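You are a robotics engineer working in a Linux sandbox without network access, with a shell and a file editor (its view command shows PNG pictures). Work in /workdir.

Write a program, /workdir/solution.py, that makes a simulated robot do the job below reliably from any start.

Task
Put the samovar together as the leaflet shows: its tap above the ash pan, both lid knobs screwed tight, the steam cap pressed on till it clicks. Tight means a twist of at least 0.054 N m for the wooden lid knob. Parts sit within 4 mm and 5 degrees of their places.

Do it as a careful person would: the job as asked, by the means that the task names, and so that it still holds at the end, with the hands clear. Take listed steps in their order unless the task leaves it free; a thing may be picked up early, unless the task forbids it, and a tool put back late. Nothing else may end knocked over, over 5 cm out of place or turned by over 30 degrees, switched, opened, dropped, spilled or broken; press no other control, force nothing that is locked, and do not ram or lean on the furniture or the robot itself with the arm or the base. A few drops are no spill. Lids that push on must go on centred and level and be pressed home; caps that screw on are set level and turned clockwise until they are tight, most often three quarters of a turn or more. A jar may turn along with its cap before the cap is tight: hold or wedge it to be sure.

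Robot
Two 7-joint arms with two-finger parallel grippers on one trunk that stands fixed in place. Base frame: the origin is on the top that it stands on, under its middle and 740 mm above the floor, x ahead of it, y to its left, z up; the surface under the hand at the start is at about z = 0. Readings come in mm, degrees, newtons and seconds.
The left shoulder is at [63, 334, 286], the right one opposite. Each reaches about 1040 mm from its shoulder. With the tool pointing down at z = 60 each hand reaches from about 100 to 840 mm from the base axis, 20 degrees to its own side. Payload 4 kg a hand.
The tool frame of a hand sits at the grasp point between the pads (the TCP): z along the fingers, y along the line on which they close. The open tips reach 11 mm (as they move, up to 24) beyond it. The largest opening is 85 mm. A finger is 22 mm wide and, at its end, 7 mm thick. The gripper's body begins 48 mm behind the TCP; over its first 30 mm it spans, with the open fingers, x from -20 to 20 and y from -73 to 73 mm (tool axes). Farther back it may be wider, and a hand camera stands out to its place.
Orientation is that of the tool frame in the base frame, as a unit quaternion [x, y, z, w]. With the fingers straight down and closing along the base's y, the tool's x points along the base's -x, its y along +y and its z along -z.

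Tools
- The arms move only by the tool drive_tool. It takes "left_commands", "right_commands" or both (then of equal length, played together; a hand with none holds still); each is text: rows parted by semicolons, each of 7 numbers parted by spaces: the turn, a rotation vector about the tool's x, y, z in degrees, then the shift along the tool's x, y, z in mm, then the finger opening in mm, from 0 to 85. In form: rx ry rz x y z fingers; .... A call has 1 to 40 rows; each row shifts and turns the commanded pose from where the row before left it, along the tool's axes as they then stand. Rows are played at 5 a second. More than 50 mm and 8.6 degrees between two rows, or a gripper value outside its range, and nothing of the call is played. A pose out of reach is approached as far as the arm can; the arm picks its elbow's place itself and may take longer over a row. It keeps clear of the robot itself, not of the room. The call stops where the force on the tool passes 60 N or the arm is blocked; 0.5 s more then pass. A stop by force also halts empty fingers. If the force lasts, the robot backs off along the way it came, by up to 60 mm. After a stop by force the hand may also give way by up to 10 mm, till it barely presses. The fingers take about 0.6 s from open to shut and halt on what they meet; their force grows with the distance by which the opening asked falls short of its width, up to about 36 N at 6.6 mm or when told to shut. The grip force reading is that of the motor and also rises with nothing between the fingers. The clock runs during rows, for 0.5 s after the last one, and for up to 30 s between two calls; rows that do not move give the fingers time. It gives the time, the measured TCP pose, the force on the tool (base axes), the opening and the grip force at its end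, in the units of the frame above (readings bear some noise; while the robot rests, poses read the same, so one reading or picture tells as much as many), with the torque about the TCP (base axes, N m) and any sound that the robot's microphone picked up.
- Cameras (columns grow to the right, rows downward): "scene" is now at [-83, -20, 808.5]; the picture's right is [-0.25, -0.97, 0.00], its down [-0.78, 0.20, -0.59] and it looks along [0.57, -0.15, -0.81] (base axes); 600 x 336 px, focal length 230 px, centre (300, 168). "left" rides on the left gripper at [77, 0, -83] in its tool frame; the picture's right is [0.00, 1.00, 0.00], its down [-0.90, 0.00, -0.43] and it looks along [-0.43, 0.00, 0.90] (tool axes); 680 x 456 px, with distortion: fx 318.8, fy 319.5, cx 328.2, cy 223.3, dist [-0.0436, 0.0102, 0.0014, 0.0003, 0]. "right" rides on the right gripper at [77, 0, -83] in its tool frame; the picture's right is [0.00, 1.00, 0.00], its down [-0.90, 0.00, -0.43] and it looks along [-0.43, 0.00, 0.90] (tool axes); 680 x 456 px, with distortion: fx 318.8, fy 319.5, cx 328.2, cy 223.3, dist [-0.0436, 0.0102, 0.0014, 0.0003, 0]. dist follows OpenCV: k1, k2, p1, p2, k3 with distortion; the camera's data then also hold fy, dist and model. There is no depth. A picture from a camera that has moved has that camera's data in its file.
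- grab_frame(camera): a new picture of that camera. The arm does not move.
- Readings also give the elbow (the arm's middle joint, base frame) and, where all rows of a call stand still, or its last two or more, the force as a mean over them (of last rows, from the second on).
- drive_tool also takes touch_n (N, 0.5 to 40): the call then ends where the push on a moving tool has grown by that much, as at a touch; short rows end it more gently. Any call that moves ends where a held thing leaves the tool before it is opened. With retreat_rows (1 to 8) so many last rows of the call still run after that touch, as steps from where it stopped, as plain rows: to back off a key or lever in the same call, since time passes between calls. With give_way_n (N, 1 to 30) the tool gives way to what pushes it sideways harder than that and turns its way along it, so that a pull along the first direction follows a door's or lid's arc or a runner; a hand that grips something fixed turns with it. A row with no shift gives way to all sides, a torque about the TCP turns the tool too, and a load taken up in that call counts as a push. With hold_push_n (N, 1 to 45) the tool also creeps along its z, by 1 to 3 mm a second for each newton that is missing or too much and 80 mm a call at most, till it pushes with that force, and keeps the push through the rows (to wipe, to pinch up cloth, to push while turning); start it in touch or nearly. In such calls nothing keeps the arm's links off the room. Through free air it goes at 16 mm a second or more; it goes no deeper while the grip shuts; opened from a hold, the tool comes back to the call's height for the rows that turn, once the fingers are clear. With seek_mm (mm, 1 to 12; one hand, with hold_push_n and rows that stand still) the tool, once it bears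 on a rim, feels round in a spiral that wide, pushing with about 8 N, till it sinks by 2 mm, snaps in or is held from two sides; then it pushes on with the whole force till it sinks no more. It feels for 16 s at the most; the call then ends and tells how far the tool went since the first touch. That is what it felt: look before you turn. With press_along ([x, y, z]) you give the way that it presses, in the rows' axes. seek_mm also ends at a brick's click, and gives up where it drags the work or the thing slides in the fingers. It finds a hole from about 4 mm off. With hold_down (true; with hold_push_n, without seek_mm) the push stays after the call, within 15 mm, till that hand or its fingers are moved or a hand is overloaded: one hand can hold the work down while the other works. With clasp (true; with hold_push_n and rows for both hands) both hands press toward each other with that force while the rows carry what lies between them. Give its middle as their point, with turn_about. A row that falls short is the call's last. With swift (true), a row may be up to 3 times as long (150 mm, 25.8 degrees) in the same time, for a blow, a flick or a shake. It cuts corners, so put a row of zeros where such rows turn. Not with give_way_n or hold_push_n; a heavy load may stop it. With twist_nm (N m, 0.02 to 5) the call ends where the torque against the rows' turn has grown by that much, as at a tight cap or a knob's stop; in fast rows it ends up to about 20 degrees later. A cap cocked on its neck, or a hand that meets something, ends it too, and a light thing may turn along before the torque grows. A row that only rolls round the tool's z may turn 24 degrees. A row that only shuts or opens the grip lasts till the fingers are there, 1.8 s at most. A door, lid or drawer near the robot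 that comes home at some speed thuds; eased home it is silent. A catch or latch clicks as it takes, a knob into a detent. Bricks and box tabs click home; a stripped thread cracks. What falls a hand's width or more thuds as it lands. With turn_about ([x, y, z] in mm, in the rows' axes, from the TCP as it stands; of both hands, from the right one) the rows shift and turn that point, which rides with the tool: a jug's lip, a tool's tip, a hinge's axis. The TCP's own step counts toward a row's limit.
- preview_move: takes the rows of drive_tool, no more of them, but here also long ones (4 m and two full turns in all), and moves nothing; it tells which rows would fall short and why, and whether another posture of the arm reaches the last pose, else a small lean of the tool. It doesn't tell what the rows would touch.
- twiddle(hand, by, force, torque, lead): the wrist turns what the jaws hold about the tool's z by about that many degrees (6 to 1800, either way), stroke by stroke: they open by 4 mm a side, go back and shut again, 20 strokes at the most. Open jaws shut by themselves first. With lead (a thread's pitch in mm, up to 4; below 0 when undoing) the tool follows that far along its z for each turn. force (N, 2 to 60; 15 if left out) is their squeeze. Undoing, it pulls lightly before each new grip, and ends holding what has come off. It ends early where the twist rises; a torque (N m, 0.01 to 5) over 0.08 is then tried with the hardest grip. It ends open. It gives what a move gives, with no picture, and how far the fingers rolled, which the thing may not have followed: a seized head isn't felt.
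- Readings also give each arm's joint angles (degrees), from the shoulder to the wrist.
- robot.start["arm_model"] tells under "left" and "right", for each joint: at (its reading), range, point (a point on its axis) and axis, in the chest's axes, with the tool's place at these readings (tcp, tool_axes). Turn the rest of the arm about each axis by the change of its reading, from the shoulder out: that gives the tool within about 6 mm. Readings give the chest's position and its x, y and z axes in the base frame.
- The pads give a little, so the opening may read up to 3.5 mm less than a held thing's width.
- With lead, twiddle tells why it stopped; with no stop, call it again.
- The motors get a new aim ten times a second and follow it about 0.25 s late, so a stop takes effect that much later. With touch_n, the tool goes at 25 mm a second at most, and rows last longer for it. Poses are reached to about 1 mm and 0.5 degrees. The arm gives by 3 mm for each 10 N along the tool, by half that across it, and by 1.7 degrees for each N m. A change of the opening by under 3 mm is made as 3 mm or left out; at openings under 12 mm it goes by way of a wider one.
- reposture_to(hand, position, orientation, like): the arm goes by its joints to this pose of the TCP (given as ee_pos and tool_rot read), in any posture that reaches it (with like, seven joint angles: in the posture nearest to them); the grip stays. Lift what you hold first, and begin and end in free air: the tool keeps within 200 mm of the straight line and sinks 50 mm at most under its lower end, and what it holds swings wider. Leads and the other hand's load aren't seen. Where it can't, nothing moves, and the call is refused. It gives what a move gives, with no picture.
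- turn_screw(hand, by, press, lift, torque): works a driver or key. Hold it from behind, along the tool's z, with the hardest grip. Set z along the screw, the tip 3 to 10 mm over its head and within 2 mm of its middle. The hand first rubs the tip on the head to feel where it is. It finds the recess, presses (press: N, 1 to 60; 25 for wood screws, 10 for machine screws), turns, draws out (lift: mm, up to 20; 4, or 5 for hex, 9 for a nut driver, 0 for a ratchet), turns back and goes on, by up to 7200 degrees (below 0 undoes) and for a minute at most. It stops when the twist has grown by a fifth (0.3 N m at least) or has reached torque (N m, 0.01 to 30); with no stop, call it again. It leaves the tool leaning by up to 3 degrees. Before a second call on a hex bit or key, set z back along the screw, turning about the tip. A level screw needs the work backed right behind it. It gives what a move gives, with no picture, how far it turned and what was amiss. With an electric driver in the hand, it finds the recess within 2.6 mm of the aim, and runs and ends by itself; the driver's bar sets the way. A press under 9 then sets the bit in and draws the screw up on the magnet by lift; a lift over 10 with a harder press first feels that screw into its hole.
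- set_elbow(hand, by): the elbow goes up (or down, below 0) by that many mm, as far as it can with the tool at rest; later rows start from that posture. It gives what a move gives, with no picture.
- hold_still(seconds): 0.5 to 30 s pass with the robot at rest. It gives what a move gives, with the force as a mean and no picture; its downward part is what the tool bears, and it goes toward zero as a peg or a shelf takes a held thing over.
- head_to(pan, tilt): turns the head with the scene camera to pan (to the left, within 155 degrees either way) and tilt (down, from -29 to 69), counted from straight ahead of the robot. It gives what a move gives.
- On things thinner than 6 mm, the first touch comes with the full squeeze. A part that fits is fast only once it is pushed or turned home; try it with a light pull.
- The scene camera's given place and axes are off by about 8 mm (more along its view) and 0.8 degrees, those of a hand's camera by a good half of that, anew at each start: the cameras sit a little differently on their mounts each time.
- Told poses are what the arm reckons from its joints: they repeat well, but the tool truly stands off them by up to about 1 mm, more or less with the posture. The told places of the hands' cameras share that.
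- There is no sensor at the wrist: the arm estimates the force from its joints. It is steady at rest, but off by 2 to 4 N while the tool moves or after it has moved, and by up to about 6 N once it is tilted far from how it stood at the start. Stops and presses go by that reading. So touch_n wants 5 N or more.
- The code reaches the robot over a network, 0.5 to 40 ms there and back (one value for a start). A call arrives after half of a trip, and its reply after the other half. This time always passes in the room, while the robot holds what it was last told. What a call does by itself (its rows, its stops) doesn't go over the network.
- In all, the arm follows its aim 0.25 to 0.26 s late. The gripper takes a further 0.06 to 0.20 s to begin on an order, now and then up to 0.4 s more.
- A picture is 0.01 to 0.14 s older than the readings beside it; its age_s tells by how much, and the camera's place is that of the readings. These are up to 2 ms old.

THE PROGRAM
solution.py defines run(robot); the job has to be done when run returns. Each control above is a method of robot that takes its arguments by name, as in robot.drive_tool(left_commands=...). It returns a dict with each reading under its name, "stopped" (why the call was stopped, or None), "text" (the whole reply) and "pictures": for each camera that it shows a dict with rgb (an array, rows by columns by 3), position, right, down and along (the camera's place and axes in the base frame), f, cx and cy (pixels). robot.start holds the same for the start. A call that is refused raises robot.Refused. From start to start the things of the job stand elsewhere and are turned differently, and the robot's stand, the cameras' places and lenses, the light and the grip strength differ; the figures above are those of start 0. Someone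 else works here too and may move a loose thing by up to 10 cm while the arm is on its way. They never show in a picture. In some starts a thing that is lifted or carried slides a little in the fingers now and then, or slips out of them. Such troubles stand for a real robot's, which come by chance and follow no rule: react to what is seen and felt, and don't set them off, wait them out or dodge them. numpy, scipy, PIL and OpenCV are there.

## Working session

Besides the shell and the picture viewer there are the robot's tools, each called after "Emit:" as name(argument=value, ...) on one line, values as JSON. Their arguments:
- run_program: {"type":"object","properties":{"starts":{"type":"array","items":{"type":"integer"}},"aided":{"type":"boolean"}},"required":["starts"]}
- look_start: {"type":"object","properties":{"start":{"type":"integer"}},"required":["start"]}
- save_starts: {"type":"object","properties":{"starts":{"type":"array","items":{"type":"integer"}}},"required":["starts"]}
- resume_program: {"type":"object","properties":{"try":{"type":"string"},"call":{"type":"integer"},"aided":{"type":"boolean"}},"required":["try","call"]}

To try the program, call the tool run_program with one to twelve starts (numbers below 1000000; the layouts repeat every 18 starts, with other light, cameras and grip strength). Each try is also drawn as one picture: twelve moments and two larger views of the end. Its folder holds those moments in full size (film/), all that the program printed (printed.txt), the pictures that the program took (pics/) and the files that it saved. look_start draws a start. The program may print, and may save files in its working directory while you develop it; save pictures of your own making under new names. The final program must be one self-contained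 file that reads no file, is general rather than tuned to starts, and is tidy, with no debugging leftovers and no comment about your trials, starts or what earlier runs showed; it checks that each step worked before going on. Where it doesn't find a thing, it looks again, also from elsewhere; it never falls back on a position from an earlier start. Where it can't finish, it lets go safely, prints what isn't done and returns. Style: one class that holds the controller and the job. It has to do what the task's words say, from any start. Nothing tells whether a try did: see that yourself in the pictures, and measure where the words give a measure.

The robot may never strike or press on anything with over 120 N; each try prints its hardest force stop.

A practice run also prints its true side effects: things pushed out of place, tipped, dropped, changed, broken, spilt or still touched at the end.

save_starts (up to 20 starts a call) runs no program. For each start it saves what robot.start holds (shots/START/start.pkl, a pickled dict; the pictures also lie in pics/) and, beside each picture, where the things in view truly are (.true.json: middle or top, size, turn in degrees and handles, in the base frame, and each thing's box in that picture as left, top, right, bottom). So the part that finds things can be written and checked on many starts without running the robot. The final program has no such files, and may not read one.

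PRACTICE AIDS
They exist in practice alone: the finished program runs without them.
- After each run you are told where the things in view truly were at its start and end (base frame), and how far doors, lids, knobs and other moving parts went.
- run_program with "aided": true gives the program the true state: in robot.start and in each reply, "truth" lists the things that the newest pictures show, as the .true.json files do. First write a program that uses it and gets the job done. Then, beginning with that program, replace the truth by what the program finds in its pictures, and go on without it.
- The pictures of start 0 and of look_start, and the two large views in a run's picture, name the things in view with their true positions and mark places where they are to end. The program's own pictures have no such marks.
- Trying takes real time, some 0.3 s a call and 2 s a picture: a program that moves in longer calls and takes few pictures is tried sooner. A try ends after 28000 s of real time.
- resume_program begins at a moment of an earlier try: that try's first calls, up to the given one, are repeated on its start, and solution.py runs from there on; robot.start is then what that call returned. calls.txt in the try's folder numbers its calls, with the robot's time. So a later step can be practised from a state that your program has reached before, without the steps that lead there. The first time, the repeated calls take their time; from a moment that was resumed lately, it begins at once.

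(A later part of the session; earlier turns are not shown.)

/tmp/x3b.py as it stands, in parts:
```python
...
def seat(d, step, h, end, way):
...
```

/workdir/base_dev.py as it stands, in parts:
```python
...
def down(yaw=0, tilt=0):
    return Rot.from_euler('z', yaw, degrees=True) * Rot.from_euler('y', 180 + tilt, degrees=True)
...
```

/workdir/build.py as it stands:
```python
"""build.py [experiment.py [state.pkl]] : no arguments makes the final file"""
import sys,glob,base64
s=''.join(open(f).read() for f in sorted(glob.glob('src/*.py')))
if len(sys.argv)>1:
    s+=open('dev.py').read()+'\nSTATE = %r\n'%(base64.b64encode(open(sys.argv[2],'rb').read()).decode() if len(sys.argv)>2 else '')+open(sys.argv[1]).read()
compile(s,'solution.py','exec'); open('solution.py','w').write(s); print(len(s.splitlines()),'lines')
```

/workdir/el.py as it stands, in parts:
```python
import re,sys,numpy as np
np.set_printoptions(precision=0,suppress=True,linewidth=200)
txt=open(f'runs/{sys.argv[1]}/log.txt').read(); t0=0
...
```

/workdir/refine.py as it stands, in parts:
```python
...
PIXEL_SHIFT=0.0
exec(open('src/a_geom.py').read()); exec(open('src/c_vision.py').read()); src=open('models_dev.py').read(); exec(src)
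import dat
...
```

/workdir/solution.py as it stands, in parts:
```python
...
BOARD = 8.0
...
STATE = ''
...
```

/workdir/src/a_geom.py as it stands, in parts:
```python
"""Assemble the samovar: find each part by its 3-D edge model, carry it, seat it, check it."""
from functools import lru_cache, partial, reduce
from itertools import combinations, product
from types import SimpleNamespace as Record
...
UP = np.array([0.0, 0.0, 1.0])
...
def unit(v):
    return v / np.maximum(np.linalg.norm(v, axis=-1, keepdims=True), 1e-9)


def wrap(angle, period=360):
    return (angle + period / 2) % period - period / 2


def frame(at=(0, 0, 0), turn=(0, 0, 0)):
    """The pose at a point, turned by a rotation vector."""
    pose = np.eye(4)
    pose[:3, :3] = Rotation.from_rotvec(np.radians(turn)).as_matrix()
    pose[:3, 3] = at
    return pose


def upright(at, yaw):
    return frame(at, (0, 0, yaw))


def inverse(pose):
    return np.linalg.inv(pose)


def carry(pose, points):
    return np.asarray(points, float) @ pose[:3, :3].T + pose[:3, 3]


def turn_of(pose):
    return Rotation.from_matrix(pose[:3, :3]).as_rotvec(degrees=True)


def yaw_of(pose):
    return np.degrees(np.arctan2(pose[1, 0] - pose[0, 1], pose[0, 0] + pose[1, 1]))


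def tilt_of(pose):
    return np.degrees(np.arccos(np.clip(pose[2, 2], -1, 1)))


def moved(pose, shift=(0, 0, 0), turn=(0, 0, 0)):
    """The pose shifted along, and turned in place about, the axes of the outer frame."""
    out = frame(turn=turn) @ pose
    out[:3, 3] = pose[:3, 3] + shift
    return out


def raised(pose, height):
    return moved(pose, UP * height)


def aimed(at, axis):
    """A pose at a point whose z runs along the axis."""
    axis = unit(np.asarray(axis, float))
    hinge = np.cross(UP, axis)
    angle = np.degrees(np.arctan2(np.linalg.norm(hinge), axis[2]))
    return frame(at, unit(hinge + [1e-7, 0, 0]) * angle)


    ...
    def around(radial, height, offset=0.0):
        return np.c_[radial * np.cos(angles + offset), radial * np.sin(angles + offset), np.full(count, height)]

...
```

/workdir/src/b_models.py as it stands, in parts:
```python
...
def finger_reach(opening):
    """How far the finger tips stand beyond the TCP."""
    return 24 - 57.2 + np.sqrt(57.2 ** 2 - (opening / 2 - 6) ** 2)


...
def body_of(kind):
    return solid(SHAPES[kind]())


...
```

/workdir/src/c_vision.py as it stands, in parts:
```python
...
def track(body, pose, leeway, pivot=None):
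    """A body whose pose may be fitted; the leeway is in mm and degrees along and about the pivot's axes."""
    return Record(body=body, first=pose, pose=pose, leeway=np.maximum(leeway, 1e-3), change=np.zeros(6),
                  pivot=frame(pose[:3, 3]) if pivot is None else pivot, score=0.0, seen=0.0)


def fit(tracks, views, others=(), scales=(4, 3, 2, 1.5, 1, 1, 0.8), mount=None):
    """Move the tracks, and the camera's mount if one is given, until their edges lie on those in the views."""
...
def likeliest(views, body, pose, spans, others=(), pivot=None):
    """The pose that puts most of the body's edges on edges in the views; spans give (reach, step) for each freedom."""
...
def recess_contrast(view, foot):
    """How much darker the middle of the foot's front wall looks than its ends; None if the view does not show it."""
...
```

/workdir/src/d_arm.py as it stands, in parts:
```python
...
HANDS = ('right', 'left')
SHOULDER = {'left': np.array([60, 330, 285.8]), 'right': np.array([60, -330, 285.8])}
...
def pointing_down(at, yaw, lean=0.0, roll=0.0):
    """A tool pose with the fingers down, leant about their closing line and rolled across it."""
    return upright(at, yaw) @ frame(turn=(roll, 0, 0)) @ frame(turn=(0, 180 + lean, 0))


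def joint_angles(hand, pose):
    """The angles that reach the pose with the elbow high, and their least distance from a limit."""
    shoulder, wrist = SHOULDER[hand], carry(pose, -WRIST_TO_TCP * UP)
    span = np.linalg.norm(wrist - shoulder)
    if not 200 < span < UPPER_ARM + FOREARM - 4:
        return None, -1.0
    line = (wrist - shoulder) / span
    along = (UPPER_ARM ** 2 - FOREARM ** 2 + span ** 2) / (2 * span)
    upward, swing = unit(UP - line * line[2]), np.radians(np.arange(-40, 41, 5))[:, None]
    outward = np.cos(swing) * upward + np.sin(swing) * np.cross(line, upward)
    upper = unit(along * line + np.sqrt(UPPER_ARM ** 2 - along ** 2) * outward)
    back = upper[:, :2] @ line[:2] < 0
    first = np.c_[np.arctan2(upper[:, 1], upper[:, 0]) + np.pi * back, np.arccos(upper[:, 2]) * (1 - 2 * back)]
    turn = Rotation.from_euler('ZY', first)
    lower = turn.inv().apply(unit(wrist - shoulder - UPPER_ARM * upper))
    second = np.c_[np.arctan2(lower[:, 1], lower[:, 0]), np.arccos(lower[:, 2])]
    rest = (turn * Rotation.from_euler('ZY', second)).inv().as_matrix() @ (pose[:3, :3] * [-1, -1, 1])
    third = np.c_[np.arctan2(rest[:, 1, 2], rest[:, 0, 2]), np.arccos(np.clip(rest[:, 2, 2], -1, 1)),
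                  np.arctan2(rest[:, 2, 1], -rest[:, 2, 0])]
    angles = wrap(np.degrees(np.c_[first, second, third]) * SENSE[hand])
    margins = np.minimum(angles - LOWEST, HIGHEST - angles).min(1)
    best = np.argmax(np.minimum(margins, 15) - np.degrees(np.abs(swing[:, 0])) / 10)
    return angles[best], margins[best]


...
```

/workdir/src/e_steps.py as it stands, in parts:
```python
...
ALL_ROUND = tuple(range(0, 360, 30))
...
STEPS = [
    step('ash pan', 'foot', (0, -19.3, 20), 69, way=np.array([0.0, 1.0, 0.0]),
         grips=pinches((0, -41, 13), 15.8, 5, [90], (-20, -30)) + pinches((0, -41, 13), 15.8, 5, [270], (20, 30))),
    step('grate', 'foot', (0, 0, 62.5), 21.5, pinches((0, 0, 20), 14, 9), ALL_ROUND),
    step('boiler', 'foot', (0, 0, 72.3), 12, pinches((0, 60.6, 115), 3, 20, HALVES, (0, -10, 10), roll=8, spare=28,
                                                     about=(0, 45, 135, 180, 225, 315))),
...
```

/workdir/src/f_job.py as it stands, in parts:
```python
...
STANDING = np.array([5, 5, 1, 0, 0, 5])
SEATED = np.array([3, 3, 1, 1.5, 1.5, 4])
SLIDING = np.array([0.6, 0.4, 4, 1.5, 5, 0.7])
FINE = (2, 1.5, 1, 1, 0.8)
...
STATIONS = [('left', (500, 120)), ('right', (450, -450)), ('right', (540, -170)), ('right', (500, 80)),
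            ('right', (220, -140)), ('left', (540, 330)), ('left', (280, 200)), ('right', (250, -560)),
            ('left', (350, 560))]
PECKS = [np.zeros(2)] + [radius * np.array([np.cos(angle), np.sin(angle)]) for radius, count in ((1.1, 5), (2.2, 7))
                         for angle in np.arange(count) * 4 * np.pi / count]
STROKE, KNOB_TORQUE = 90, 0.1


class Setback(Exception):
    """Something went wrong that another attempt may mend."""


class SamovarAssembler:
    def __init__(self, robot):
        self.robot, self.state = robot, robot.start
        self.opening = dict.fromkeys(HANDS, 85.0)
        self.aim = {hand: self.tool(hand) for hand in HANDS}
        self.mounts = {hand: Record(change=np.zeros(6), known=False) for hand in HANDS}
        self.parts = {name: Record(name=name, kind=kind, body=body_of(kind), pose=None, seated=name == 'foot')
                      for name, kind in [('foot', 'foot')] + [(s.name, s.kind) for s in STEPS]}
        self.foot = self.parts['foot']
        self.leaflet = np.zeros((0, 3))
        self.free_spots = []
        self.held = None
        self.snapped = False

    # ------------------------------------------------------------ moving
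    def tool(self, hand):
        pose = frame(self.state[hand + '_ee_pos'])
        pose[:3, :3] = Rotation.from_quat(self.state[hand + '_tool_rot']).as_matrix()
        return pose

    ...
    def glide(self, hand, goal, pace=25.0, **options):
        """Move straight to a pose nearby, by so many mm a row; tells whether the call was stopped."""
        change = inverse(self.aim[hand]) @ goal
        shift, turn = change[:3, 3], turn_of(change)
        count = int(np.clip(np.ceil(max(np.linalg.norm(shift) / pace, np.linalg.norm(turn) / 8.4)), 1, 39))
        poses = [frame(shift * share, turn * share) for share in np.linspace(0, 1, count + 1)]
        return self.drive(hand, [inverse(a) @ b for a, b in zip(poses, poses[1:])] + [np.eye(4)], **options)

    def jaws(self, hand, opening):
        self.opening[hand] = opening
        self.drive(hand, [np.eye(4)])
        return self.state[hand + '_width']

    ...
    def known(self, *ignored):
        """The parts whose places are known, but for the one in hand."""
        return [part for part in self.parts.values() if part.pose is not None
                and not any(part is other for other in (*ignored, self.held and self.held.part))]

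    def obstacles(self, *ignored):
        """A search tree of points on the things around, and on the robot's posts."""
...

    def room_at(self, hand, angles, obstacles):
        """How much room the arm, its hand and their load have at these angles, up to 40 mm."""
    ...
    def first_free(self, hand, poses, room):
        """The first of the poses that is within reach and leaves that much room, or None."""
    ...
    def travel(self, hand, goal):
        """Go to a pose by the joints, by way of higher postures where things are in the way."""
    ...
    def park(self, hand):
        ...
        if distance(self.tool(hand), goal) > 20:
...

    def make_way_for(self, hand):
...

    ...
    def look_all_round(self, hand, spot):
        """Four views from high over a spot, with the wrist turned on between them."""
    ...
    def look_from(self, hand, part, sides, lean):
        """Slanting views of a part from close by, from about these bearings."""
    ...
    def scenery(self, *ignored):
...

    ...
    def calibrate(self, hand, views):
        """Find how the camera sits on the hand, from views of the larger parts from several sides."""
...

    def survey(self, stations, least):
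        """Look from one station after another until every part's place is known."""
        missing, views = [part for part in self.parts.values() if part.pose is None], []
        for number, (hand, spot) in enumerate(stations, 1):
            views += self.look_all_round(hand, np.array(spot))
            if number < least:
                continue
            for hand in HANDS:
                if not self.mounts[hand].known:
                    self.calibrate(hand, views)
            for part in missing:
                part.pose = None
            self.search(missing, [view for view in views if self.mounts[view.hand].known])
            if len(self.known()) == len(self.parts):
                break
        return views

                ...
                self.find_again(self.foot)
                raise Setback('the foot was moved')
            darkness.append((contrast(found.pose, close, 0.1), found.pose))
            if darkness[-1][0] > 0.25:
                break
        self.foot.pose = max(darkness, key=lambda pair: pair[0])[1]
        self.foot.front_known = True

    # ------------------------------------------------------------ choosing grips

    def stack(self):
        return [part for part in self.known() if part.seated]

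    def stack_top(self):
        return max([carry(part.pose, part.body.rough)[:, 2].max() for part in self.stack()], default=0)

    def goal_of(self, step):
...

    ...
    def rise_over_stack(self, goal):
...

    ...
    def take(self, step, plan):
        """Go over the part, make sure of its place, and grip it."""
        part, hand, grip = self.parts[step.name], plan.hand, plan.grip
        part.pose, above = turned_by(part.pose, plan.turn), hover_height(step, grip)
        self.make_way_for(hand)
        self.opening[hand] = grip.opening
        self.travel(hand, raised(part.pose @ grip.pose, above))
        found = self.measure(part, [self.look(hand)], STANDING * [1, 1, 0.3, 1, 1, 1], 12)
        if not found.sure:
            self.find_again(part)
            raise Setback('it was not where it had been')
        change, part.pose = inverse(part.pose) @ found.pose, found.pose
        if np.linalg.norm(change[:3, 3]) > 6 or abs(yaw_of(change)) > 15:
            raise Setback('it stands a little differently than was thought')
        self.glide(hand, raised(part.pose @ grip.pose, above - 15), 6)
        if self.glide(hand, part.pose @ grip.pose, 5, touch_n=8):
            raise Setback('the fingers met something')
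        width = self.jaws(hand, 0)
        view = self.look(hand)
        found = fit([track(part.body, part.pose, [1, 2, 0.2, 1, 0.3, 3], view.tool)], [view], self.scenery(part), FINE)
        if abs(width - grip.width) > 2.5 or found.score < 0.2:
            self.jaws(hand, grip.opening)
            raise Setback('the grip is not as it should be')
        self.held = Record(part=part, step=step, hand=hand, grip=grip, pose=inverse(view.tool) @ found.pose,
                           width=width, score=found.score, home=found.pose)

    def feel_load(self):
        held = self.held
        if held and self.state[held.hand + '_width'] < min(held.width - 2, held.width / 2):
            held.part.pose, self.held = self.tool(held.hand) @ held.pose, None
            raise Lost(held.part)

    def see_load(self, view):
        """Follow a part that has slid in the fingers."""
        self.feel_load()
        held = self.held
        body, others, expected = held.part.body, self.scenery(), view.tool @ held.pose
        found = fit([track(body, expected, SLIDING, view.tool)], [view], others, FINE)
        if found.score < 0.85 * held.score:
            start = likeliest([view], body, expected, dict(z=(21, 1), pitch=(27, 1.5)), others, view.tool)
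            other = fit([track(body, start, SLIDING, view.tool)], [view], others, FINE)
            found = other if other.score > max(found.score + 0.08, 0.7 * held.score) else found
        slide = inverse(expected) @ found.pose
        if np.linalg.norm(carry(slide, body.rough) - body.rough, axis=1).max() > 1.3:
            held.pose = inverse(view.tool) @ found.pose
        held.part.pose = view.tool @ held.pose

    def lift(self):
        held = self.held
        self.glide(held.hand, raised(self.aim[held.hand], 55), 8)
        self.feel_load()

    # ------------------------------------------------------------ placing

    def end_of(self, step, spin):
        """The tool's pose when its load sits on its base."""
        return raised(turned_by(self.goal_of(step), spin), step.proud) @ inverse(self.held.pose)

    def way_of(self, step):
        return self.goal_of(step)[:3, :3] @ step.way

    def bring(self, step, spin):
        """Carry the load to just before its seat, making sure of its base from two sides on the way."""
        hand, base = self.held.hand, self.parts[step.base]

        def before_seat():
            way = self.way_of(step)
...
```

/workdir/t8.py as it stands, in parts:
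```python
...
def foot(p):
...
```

```bash
cd /workdir && python - <<'E'
import re
def sub(f,a,b):
    s=open(f).read(); assert a in s,(f,a); open(f,'w').write(s.replace(a,b,1))
g='src/a_geom.py'
sub(g,"from functools import","import re\nfrom functools import")
sub(g,"combinations, product","combinations, islice, product")
sub(g,"def aimed(",'''def turned_by(pose, yaw):
    """The pose turned about its own z."""
    return pose @ upright((0, 0, 0), yaw)


def distance(a, b):
    return np.linalg.norm((a - b)[:3, 3])


def aimed(''')
open('src/e_steps.py','a').write('''

def hover_height(step, grip):
    """How far above its grip the hand stands well clear of the part."""
    return body_of(step.kind).rows[:, 2].max() + 45 - grip.pose[2, 3]
''')
j='src/f_job.py'
s=open(j).read()
s=s.replace('''another attempt may mend."""
''','''another attempt may mend."""


class DeadEnd(Exception):
    """The job cannot be finished."""
''')
s=s.replace('''        self.parts = {name: Record(name=name, kind=kind, body=body_of(kind), pose=None, seated=name == 'foot')
                      for name, kind in [('foot', 'foot')] + [(s.name, s.kind) for s in STEPS]}
        self.foot = self.parts['foot']
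        self.leaflet = np.zeros((0, 3))
        self.free_spots = []
        self.held = None
        self.snapped = False
''','''        self.parts = {name: Record(name=name, kind=kind, body=body_of(kind), pose=None, home=None, lost=False,
                                   seated=name == 'foot')
                      for name, kind in [('foot', 'foot')] + [(step.name, step.kind) for step in STEPS]}
        self.foot = self.parts['foot']
        self.leaflet = np.zeros((0, 3))
        self.overview = []
        self.held = None
        self.front_known = self.snapped = False
''')
s=s.replace("np.ceil(max(np.linalg.norm(shift) / pace, np.linalg.norm(turn) / 8.4)), 1, 39)","np.ceil(max(np.linalg.norm(shift) / pace, np.linalg.norm(turn) / 8.4) - 0.01), 0, 39)")
a=s.index("    def survey("); b=s.index("    # ------------------------------------------------------------ choosing grips")
s=s[:a]+'''    def survey(self, parts, stations, least):
        """Look from one station after another until these parts are found; tells which are not."""
        self.overview = views = []
        for part in parts:
            part.pose = None
        for number, (hand, spot) in enumerate(stations, 1):
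            views += self.look_all_round(hand, np.array(spot))
            if number < least:
                continue
            for hand in HANDS:
                if not self.mounts[hand].known:
                    self.calibrate(hand, views)
            for part in parts:
                part.pose = None
            self.search(parts, [view for view in views if self.mounts[view.hand].known])
            if all(part.pose is not None for part in parts):
                break
        return [part for part in parts if part.pose is None]

    def find_again(self, part):
        """Search for a part that is not where it was, from over that place first."""
        before, spot = part.pose, part.pose[:2, 3]
        hand = self.nearest_hand(spot)
        stations = [(hand, spot), (hand, spot + 130 * unit(SHOULDER[hand][:2] - spot)), *STATIONS[1:], STATIONS[0]]
        try:
            if self.survey([part], stations, 1):
                raise DeadEnd('the %s cannot be found' % part.name)
        except Setback:
            part.pose = before
            raise
        part.lost = False

    def find_foot_again(self):
        """Find the foot after it was moved, with whatever it carries."""
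        before, riders = self.foot.pose, [(part, part.pose) for part in self.stack() if part is not self.foot]
        for part, _ in riders:
            part.pose = None
        try:
            self.find_again(self.foot)
            self.foot.pose = min(self.sides_of_foot(), key=lambda side: abs(yaw_of(inverse(before) @ side)))
            self.front_known = bool(riders)
        finally:
            for part, pose in riders:
                part.pose = pose if self.foot.lost else self.foot.pose @ inverse(before) @ pose

    def lose(self, part, reason):
        part.lost, part.seated = True, part is self.foot
        raise Setback(reason)

    def nearest_hand(self, spot):
        hands = [hand for hand in HANDS if self.mounts[hand].known]
        return min(hands, key=lambda hand: np.linalg.norm(SHOULDER[hand][:2] - spot))

    def sides_of_foot(self):
        return [turned_by(self.foot.pose, turn) for turn in range(0, 360, 90)]

    def find_front(self):
        """Turn the foot's frame so that its front is the wall with the recess for the ash pan."""
        hand = self.nearest_hand(self.foot.pose[:2, 3])
        self.make_way_for(hand)

        def contrast(side, views):
            values = [value for view in views if (value := recess_contrast(view, side)) is not None]
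            return np.median(values) if values else 0.1 - 0.02 * side[0, 1]

        seen = []
        for side in sorted(self.sides_of_foot(), key=lambda side: -contrast(side, self.overview)):
            self.foot.pose = side
            views = self.look_from(hand, self.foot, [yaw_of(side) - 90], -28)
            found = self.measure(self.foot, views, ON_ITS_LEVEL, 4.5)
            if views and not found.sure:
                self.lose(self.foot, 'the foot has been moved')
            seen.append((contrast(found.pose, views), found.pose))
            if seen[-1][0] > 0.25:
                break
        self.foot.pose, self.front_known = max(seen, key=lambda pair: pair[0])[1], True

'''+s[b:]
a=s.index("    def feel_load(")
s=s[:a]+'''    def feel_load(self):
        held = self.held
        if held and self.state[held.hand + '_width'] < min(held.width - 2, held.width / 2):
            held.part.pose, self.held = self.tool(held.hand) @ held.pose, None
            self.lose(held.part, 'it slipped out of the fingers')

    def see_load(self, view):
        """Follow a part that has slid in the fingers."""
        self.feel_load()
        held = self.held
        body, others, expected = held.part.body, self.scenery(), view.tool @ held.pose
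        found = fit([track(body, expected, SLIDING, view.tool)], [view], others, FINE)
        if found.score < 0.85 * held.score:
            start = likeliest([view], body, expected, dict(z=(21, 1), pitch=(27, 1.5)), others, view.tool)
            other = fit([track(body, start, SLIDING, view.tool)], [view], others, FINE)
            found = other if other.score > max(found.score + 0.08, 0.7 * held.score) else found
        held.seen = found.score > 0.5 * held.score
        slide = np.linalg.norm(carry(found.pose, body.rough) - carry(expected, body.rough), axis=1).max()
        if held.seen and slide > 1.3:
            held.pose = inverse(view.tool) @ found.pose
        held.part.pose = view.tool @ held.pose
        return found

    def lift(self):
        """Raise the load, drawing it out of its recess first if it is in one."""
        hand, step = self.held.hand, self.held.step
        way, left = self.way_of(step), distance(self.tool(hand) @ self.held.pose, self.goal_of(step))
        if way[2] == 0 and left < step.depth:
            self.glide(hand, moved(self.aim[hand], -way * (step.depth + 5 - left)), 4)
        self.glide(hand, raised(self.aim[hand], 55), 8)
        self.feel_load()

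    # ------------------------------------------------------------ placing

    def seat_of(self, step, spin):
        """The part's pose when it has been set on its base."""
        return raised(turned_by(self.goal_of(step), spin), step.proud)

    def way_of(self, step):
        return self.goal_of(step)[:3, :3] @ step.way

    def bring(self, step, spin):
        """Carry the load to just before its seat, making sure of its base from two sides on the way."""
        held, hand, base = self.held, self.held.hand, self.parts[step.base]

        def before_seat():
            way = self.way_of(step)
            return moved(self.seat_of(step, spin), UP * (way[2] == 0) - way * (step.depth + 5 - step.proud))

        hover = raised(before_seat(), self.rise_over_stack(before_seat())) @ inverse(held.pose)
        across = unit(hover[:3, 1] * [1, 1, 0])
        off_centre = held.pose[1, 3] if abs(held.pose[1, 3]) > 30 else (self.tool(hand) - hover)[:3, 3] @ across
        across *= np.copysign(55 + 0.55 * np.ptp(held.part.body.rough[:, 0]), off_centre)
        aside = self.first_free(hand, (moved(hover, across * share + UP * more)
                                       for share in (1, 0.7, -1, -0.7) for more in (0, 40, 80)), 15)
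        self.travel(hand, hover if aside is None else aside)
        views = [self.look(hand)]
        if self.glide(hand, raised(before_seat(), self.rise_over_stack(before_seat())) @ inverse(held.pose), 20):
            raise Setback('the load met something')
        views.append(self.look(hand))
        found = self.measure(base, views, ON_ITS_LEVEL, 6)
        if not found.sure:
            self.lose(self.foot, 'the samovar has been moved')
        base.pose = upright((*found.pose[:2, 3], base.pose[2, 3]), yaw_of(found.pose))
        if tilt_of(held.part.pose) > 15 or not held.seen:
            raise Setback('it has turned in the fingers')
        front = before_seat() @ inverse(held.pose)
        if self.aim[hand][2, 3] > front[2, 3] + 30:
            self.glide(hand, raised(front, 20), 10)
        if self.glide(hand, front, 5, touch_n=8):
            raise Setback('the load met something')

    def insert(self, seat, way, depth):
        """Feel the load into its place, trying a little to the sides where it stands on a rim."""
        held, hand, level = self.held, self.held.hand, way[2] == 0
        for offset in PECKS:
            aside = np.cross(way, UP) * offset[0] + UP * (0.9 + offset[1] / 2) if level else np.r_[offset, 0]
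            end = moved(seat, aside) @ inverse(held.pose)
            self.glide(hand, moved(end, -way * (depth + 2.5)), 4)
            self.glide(hand, moved(end, way * (1.2 if level else 4)), 2 if level else 1.5, touch_n=5)
            self.look(hand)
            short = (seat - held.part.pose)[:3, 3] @ way
            if held.seen and short < min(depth / 2, 3.3) and tilt_of(held.part.pose) < 4:
                return
            self.glide(hand, moved(self.aim[hand], -way * (depth + 2.5 - short)), 4)
            self.look(hand)
        raise Setback('it does not go in')

    def let_go(self):
        held, self.held = self.held, None
        self.jaws(held.hand, held.grip.release)

    def withdraw(self, hand):
        """Draw the open fingers off along their length, then rise clear of the things around."""
        self.glide(hand, self.aim[hand] @ frame(-30 * UP), 8)
        near = [carry(part.pose, part.body.rough)[:, 2].max() for part in self.known()
                if np.linalg.norm((part.pose - self.aim[hand])[:2, 3]) < 110]
        self.glide(hand, raised(self.aim[hand], max(max(near, default=0) + 55 - self.aim[hand][2, 3], 15)), 15)

    def set_down(self, spot):
        """Stand the load on a free spot."""
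        hand = self.held.hand
        self.travel(hand, raised(spot, 55) @ inverse(self.held.pose))
        self.look(hand)
        self.insert(spot, -UP, 20)
        self.let_go()
        self.withdraw(hand)

    # ------------------------------------------------------------ fastening

    def screw_tight(self, hand, step):
        """Turn the knob between the fingers clockwise, a stroke at a time, until it resists twice running."""
        middle, lid, stops = self.aim[hand], self.parts[step.base], 0
        for count in range(32):
            if self.glide(hand, turned_by(raised(middle, -0.2 * min(count, 16)), -STROKE / 2)):
                raise Setback('the fingers met something')
            self.state = self.robot.twiddle(hand=hand, by=STROKE, force=15, torque=KNOB_TORQUE, lead=1.0)
            self.aim[hand] = self.tool(hand)
            stops = stops + 1 if self.state['stopped'] else 0
            if stops == 2:
                break
        else:
            raise Setback('it does not get tight')
        opening, stud = self.opening[hand], self.goal_of(step)
        lid.pose = upright(lid.pose[:3, 3], yaw_of(self.foot.pose))
        self.glide(hand, moved(middle, (self.goal_of(step) - stud)[:3, 3] - 3 * UP))
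        self.jaws(hand, 0)
        self.jaws(hand, opening)

    def press_home(self, hand, part):
        """Press the cap with the shut finger tips, ever harder, until it snaps on."""
        tips = part.pose[:3, 3] + UP * (np.ptp(part.body.rows[:, 2]) + finger_reach(0))
        pose = pointing_down(tips, heading_of(self.aim[hand]))
        self.glide(hand, self.aim[hand] @ frame(-25 * UP), 8)
        self.jaws(hand, 0)
        self.glide(hand, raised(pose, 9), 4)
        for force in (16, 28, 40, 40):
            self.glide(hand, raised(pose, 2), 4)
            self.glide(hand, raised(pose, -19), 1, touch_n=force)
            if self.snapped:
                return
        raise Setback('it does not click')

    # ------------------------------------------------------------ the job

    def misfit(self, step, pose):
        """How far a part stands off its seat, as a share of what is allowed."""
        off = inverse(self.goal_of(step)) @ pose
        twist = 0 if step.alike is ALL_ROUND else wrap(yaw_of(off), 360 / len(step.alike))
        return max(np.linalg.norm(off[:3, 3]) / (2.5 if step.proud else 4), tilt_of(off) / 5, abs(twist) / 5)

    def confirm(self, step, hand):
        """Check that the part sits as it should, looking from more sides where that is in doubt."""
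        part, goal = self.parts[step.name], self.goal_of(step)
        part.pose, views = upright(goal[:3, 3], yaw_of(part.pose)), [self.look(hand)]
        found = self.measure(part, views, SEATED, 1.5)
        if not found.sure or self.misfit(step, found.pose) > 0.6:
            side, spans = heading_of(self.aim[hand]) - 180, dict(x=(7.5, 1.5), y=(7.5, 1.5), z=(12, 1.5))
            views += self.look_from(hand, part, (side - 80, side + 80), -15)
            part.pose = likeliest(views, part.body, part.pose, spans, self.scenery(part))
            found = self.measure(part, views, SEATED * [1, 1, 3, 3, 3, 1], 1.5)
        part.pose = found.pose
        if not found.sure:
            self.lose(part, 'it is not on its seat')
        if self.misfit(step, found.pose) > 0.85:
            raise Setback('it does not sit right')
        part.pose, part.seated = upright((*found.pose[:2, 3], goal[2, 3]), yaw_of(found.pose)), True

    def pass_on(self, step):
        """Move a part to a spot that a larger one has left, from which one hand can bring it to its seat."""
        part, goal = self.parts[step.name], self.goal_of(step)
        for other in self.stack():
            if other.home is None or np.ptp(other.body.rough[:, 0]) < 60:
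                continue
            spot = upright(other.home[:3, 3], yaw_of(part.pose))
            if self.obstacles(part).query(carry(spot, part.body.rough))[0].min() < 20:
                continue
            plan = self.plan(step, spot, goal, self.rise_over_stack(goal)) and self.plan(step, part.pose, spot, 55)
            if plan:
                self.take(step, plan)
                self.lift()
                self.set_down(turned_by(spot, plan.spin))
                return self.plan(step, part.pose, goal, self.rise_over_stack(goal))
        return None

    def assemble(self, step):
        if not self.front_known:
            self.find_front()
        part, goal = self.parts[step.name], self.goal_of(step)
        plan = self.plan(step, part.pose, goal, self.rise_over_stack(goal)) or self.pass_on(step)
        if plan is None:
            raise DeadEnd('no hand can bring the %s to its place' % step.name)
        hand = plan.hand
        if step.proud and distance(part.pose, goal) < step.proud + 2:
            grip = turned_by(upright(part.pose[:3, 3], yaw_of(goal)), plan.spin) @ plan.grip.pose
            self.make_way_for(hand)
            self.opening[hand] = plan.grip.release
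            self.travel(hand, raised(grip, 60))
            self.glide(hand, grip, 5, touch_n=8)
        else:
            self.take(step, plan)
            self.lift()
            self.bring(step, plan.spin)
            self.snapped = False
            self.insert(self.seat_of(step, plan.spin), self.way_of(step), step.depth - step.proud)
            self.let_go()
        if step.kind == 'knob':
            self.screw_tight(hand, step)
        elif step.kind == 'steam cap':
            self.press_home(hand, part)
        self.withdraw(hand)
        self.confirm(step, hand)

    def recover(self):
        """After a setback: put a load back, get clear, and find what was lost."""
        self.feel_load()
        if self.held:
            self.lift()
            self.set_down(self.held.part.home)
        for hand in HANDS:
            if self.room_at(hand, self.state[hand + '_joint angles'], self.obstacles()) < 15:
                self.withdraw(hand)
        for part in self.parts.values():
            if part.lost:
                self.find_foot_again() if part is self.foot else self.find_again(part)

    def persist(self, step):
        for attempt in range(ATTEMPTS):
            try:
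                if attempt:
                    self.recover()
                return self.assemble(step)
            except (Setback, self.robot.Refused) as setback:
                print('Setback with the %s: %s.' % (step.name, setback))
        self.recover()
        raise DeadEnd('the %s would not go on' % step.name)

    def prepare(self):
        """Find all parts, how the cameras sit on the hands, and where the leaflet stands."""
        for hand in HANDS:
            if self.aim[hand][2, 3] < 330:
                self.glide(hand, raised(self.aim[hand], 335 - self.aim[hand][2, 3]))
        missing = self.survey(list(self.parts.values()), STATIONS, 4)
        for hand in HANDS:
            self.calibrate(hand, self.overview)
        self.leaflet = leaflet_face([view for view in self.overview if self.mounts[view.hand].known])
        if missing and (missing := self.survey(missing, STATIONS, 2)):
            raise DeadEnd('the %s cannot be found' % ' and the '.join(part.name for part in missing))

    def finish(self):
        """Leave nothing in the hands and take them out of the way."""
        if self.held:
            hand = self.held.hand
            self.glide(hand, raised(self.aim[hand], -(self.tool(hand) @ self.held.pose)[2, 3] - 5), 5, touch_n=6)
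            self.let_go()
            self.withdraw(hand)
        for hand in HANDS:
            self.park(hand)

    def run(self):
        for stage in (self.build, self.finish):
            try:
                stage()
            except (DeadEnd, Setback, self.robot.Refused) as reason:
                print('Stopped: %s.' % reason)
        missing = [part.name for part in self.parts.values() if not part.seated]
        print('Not put on: %s.' % ', '.join(missing) if missing else 'The samovar is assembled.')

    def build(self):
        self.prepare()
        for step in STEPS:
            self.persist(step)


def run(robot):
    SamovarAssembler(robot).run()
'''
s=s.replace("STANDING * [1, 1, 0.3, 1, 1, 1]","ON_ITS_LEVEL").replace("SEATED = np","ON_ITS_LEVEL = np.array([5, 5, 0.3, 0, 0, 5])\nSEATED = np")
s=s.replace("STROKE, KNOB_TORQUE = 90, 0.1","STROKE, KNOB_TORQUE = 90, 0.1\nATTEMPTS = 7")
s=s.replace("""            self.find_again(part)
            raise Setback('it was not where it had been')
""","""            self.lose(part, 'it is not where it was')
""")
s=s.replace("""                           width=width, score=found.score, home=found.pose)
""","""                           width=width, score=found.score, seen=True)
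        if found.pose[2, 3] < BOARD + 3:
            part.home = found.pose
""")
s=s.replace("if part.pose is not None\n                and not any","if part.pose is not None and not part.lost\n                and not any")
open(j,'w').write(s)
sub('src/d_arm.py',"def joint_angles(",'''def heading_of(pose):
    """The yaw of a tool that points down."""
    return np.degrees(np.arctan2(-pose[0, 1], pose[1, 1]))


def joint_angles(''')
E
cat > dev.py <<'E'


# ================================================================ practice only
import pickle, base64, time
np.set_printoptions(precision=1, suppress=True, linewidth=200)
TRUE = {'samovar foot': 'foot', 'fire grate': 'grate', 'samovar boiler': 'boiler', 'flue pipe': 'flue pipe', 'boiler lid': 'lid',
        'teapot crown': 'crown', 'porcelain teapot': 'teapot', 'tea strainer': 'strainer', 'teapot lid': 'teapot lid', 'ash pan': 'ash pan',
        'tap plug': 'tap plug', 'wooden lid knob': 'knob', 'steam cap': 'steam cap', 'samovar leaflet': 'leaflet'}
OFFSET = {'boiler': (0, -27.7), 'teapot': (-0.3, 0)}
def true_pose(t):
    kind = TRUE[t['name']]
    return upright([*t['centre'][:2], t['foot_top_z'][0]], t['yaw']) @ frame([*-np.array(OFFSET.get(kind, (0, 0))), 0])
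class Spy:
    def __init__(s, robot, n=0): s.r, s.n, s.start, s.Refused, s.truth, s.log = robot, n, robot.start, robot.Refused, [], []; s.wall = {}; s.cpu = []; s.c0 = time.process_time(); s.owner = None
    def __getattr__(s, k):
        def call(**kw):
            s.n += 1; t0 = time.time(); s.cpu.append(time.process_time() - s.c0)
            try: r = getattr(s.r, k)(**kw)
            except s.Refused as e:
                s.n -= 1; s.owner.say('REFUSED', k, str(e)[:150]); raise
            s.wall[k] = s.wall.get(k, 0) + time.time() - t0; s.c0 = time.process_time()
            if r.get('truth'): s.truth = r['truth']
            s.log.append('%d %s %s -> %s' % (s.n, k, str(kw)[:260], r['text'][:1600] if k != 'grab_frame' else ''))
            heard = re.findall(r'heard:.*', r['text'])
            if heard or k == 'twiddle' and r['stopped'] or k == 'reposture_to' and r['stopped']: s.owner.say('EVENT', k, heard, str(r['stopped'])[:70], re.findall(r'rolled: \S+', r['text']))
            return r
        return call
class Dev(SamovarAssembler):
    loud = False
    def __init__(s, robot):
        super().__init__(Spy(robot)); s.robot.owner = s; s.shots = []; s.lines = []; s.ctx = ''
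    def say(s, *a):
        line = ' '.join(str(x) for x in (s.robot.n, *a)); s.lines.append(line)
        if s.loud: print(line)
    def err(s, part, pose):
        ts = [t for t in s.robot.truth if TRUE.get(t['name']) == part.kind]
        if not ts: return ''
        t = min(ts, key=lambda t: np.linalg.norm(true_pose(t)[:3, 3] - pose[:3, 3]))
        return 'err %s %s t%d' % ((pose - true_pose(t))[:3, 3], '' if part.kind not in ('foot', 'ash pan', 'boiler', 'lid', 'tap plug', 'teapot') else '%.1f' % wrap(yaw_of(pose) - t['yaw']), t['tilt'])
    def measure(s, part, views, leeway, reach):
        import sys
        found = super().measure(part, views, leeway, reach)
        s.say(sys._getframe(1).f_code.co_name, part.name, '%.2f/%d' % (found.score, found.seen), (found.pose - part.pose)[:3, 3], 'y%.1f t%.1f' % (wrap(yaw_of(found.pose) - yaw_of(part.pose)), tilt_of(found.pose)), s.err(part, found.pose))
        return found
    def see_load(s, view):
        before = s.held.pose; found = super().see_load(view); h = s.held; c = inverse(view.tool) @ found.pose @ inverse(before)
        s.say(' load', h.part.name, '%.2f/%.2f/%d' % (found.score, h.score, found.seen), 'w%.1f' % s.state[h.hand + '_width'], c[:3, 3], turn_of(c), 'ADOPT' * (h.pose is not before), s.err(h.part, h.part.pose), 'stop' * bool(s.state['stopped']))
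        return found
    def take(s, step, plan):
        s.say('PLAN', step.name, 't%.0f' % s.state['time_s'], plan.hand, 'lean', plan.grip.lean, 'turn', plan.turn, 'spin', plan.spin, 'cost %.1f' % plan.cost)
        super().take(step, plan); h = s.held
        s.say(' grip', 'w%.1f' % h.width, 'F', s.state[h.hand + '_grip_force'], '%.2f' % h.score, (h.pose - inverse(h.grip.pose))[:3, 3], s.err(h.part, s.tool(h.hand) @ h.pose))
    def insert(s, seat, way, depth):
        n = len(s.shots); super().insert(seat, way, depth)
        s.say(' in', s.held.part.name, 'pecks', (len(s.shots) - n + 1) // 2, (s.held.part.pose - seat)[:3, 3], 'F', s.state[s.held.hand + '_ft_force'])
    def search(s, parts, views):
        super().search(parts, views)
        s.say('search', len(views), 't%.0f' % s.state['time_s'], 'missing', [p.name for p in parts if p.pose is None], [(p.name, p.pose[:3, 3].round().tolist()) for p in parts if p.pose is not None and len(parts) < 4])
    def prepare(s):
        super().prepare(); s.say('mounts', {h: m.change.round(1).tolist() for h, m in s.mounts.items()}, 'leaflet', len(s.leaflet))
    def find_front(s):
        super().find_front(); s.say('front', s.foot.pose[:3, 3], '%.1f' % yaw_of(s.foot.pose), 'contrast', recess_contrast(s.last, s.foot.pose), s.err(s.foot, s.foot.pose))
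    def assemble(s, step):
        s.mark()
        try: super().assemble(step)
        except Setback as e:
            s.say('SETBACK', step.name, e); raise
        finally: s.dump()
    def screw_tight(s, hand, step):
        n = s.robot.n; super().screw_tight(hand, step); s.say(' screwed', (s.robot.n - n - 3) // 2, 'strokes')
    def look(s, hand):
        n = s.robot.n + 1
        s.shots.append(dict(n=n, hand=hand, tool=s.tool(hand), w=s.state[hand + '_width'], mount=s.mounts[hand].change.copy(),
                            poses={k: p.pose for k, p in s.parts.items()}, held=s.held and s.held.part.name, inhand=s.held and s.held.pose))
        try: v = super().look(hand)
        finally: s.shots[-1]['truth'] = s.robot.truth
        s.last = v; v.n = n
        return v
    def mark(s):
        pickle.dump(dict(n=s.robot.n, aim=s.aim, opening=s.opening, mounts={h: vars(m) for h, m in s.mounts.items()}, leaflet=s.leaflet.astype(np.float32), front=s.front_known,
                         parts={k: {a: b for a, b in vars(p).items() if a != 'body'} for k, p in s.parts.items()}), open('state%03d.pkl' % s.robot.n, 'wb'))
    def restore(s):
        d = pickle.loads(base64.b64decode(STATE)); s.robot.n = d['n']; s.opening = d['opening']; s.leaflet = d['leaflet']; s.front_known = d['front']
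        for h, m in d['mounts'].items(): vars(s.mounts[h]).update(m)
        for k, p in d['parts'].items(): vars(s.parts[k]).update(p)
        s.state = s.robot.r.start; s.aim = d['aim']
    def dump(s):
        pickle.dump(s.shots, open('shots.pkl', 'wb')); open('log.txt', 'w').write('\n'.join(s.robot.log)); open('lines.txt', 'w').write('\n'.join(s.lines))
def run(robot):
    d = Dev(robot)
    try:
        if STATE: d.restore()
        experiment(d)
    except Exception:
        import traceback; print(traceback.format_exc()[-900:])
    finally:
        d.say('end t%.0f' % d.state['time_s'], 'wall', {k: round(v) for k, v in d.robot.wall.items()}, 'cpu', round(sum(d.robot.cpu))); d.dump()
E
cat > x6.py <<'E'
def experiment(d): d.run()
E
python build.py x6.py
```

```text
1561 lines
```

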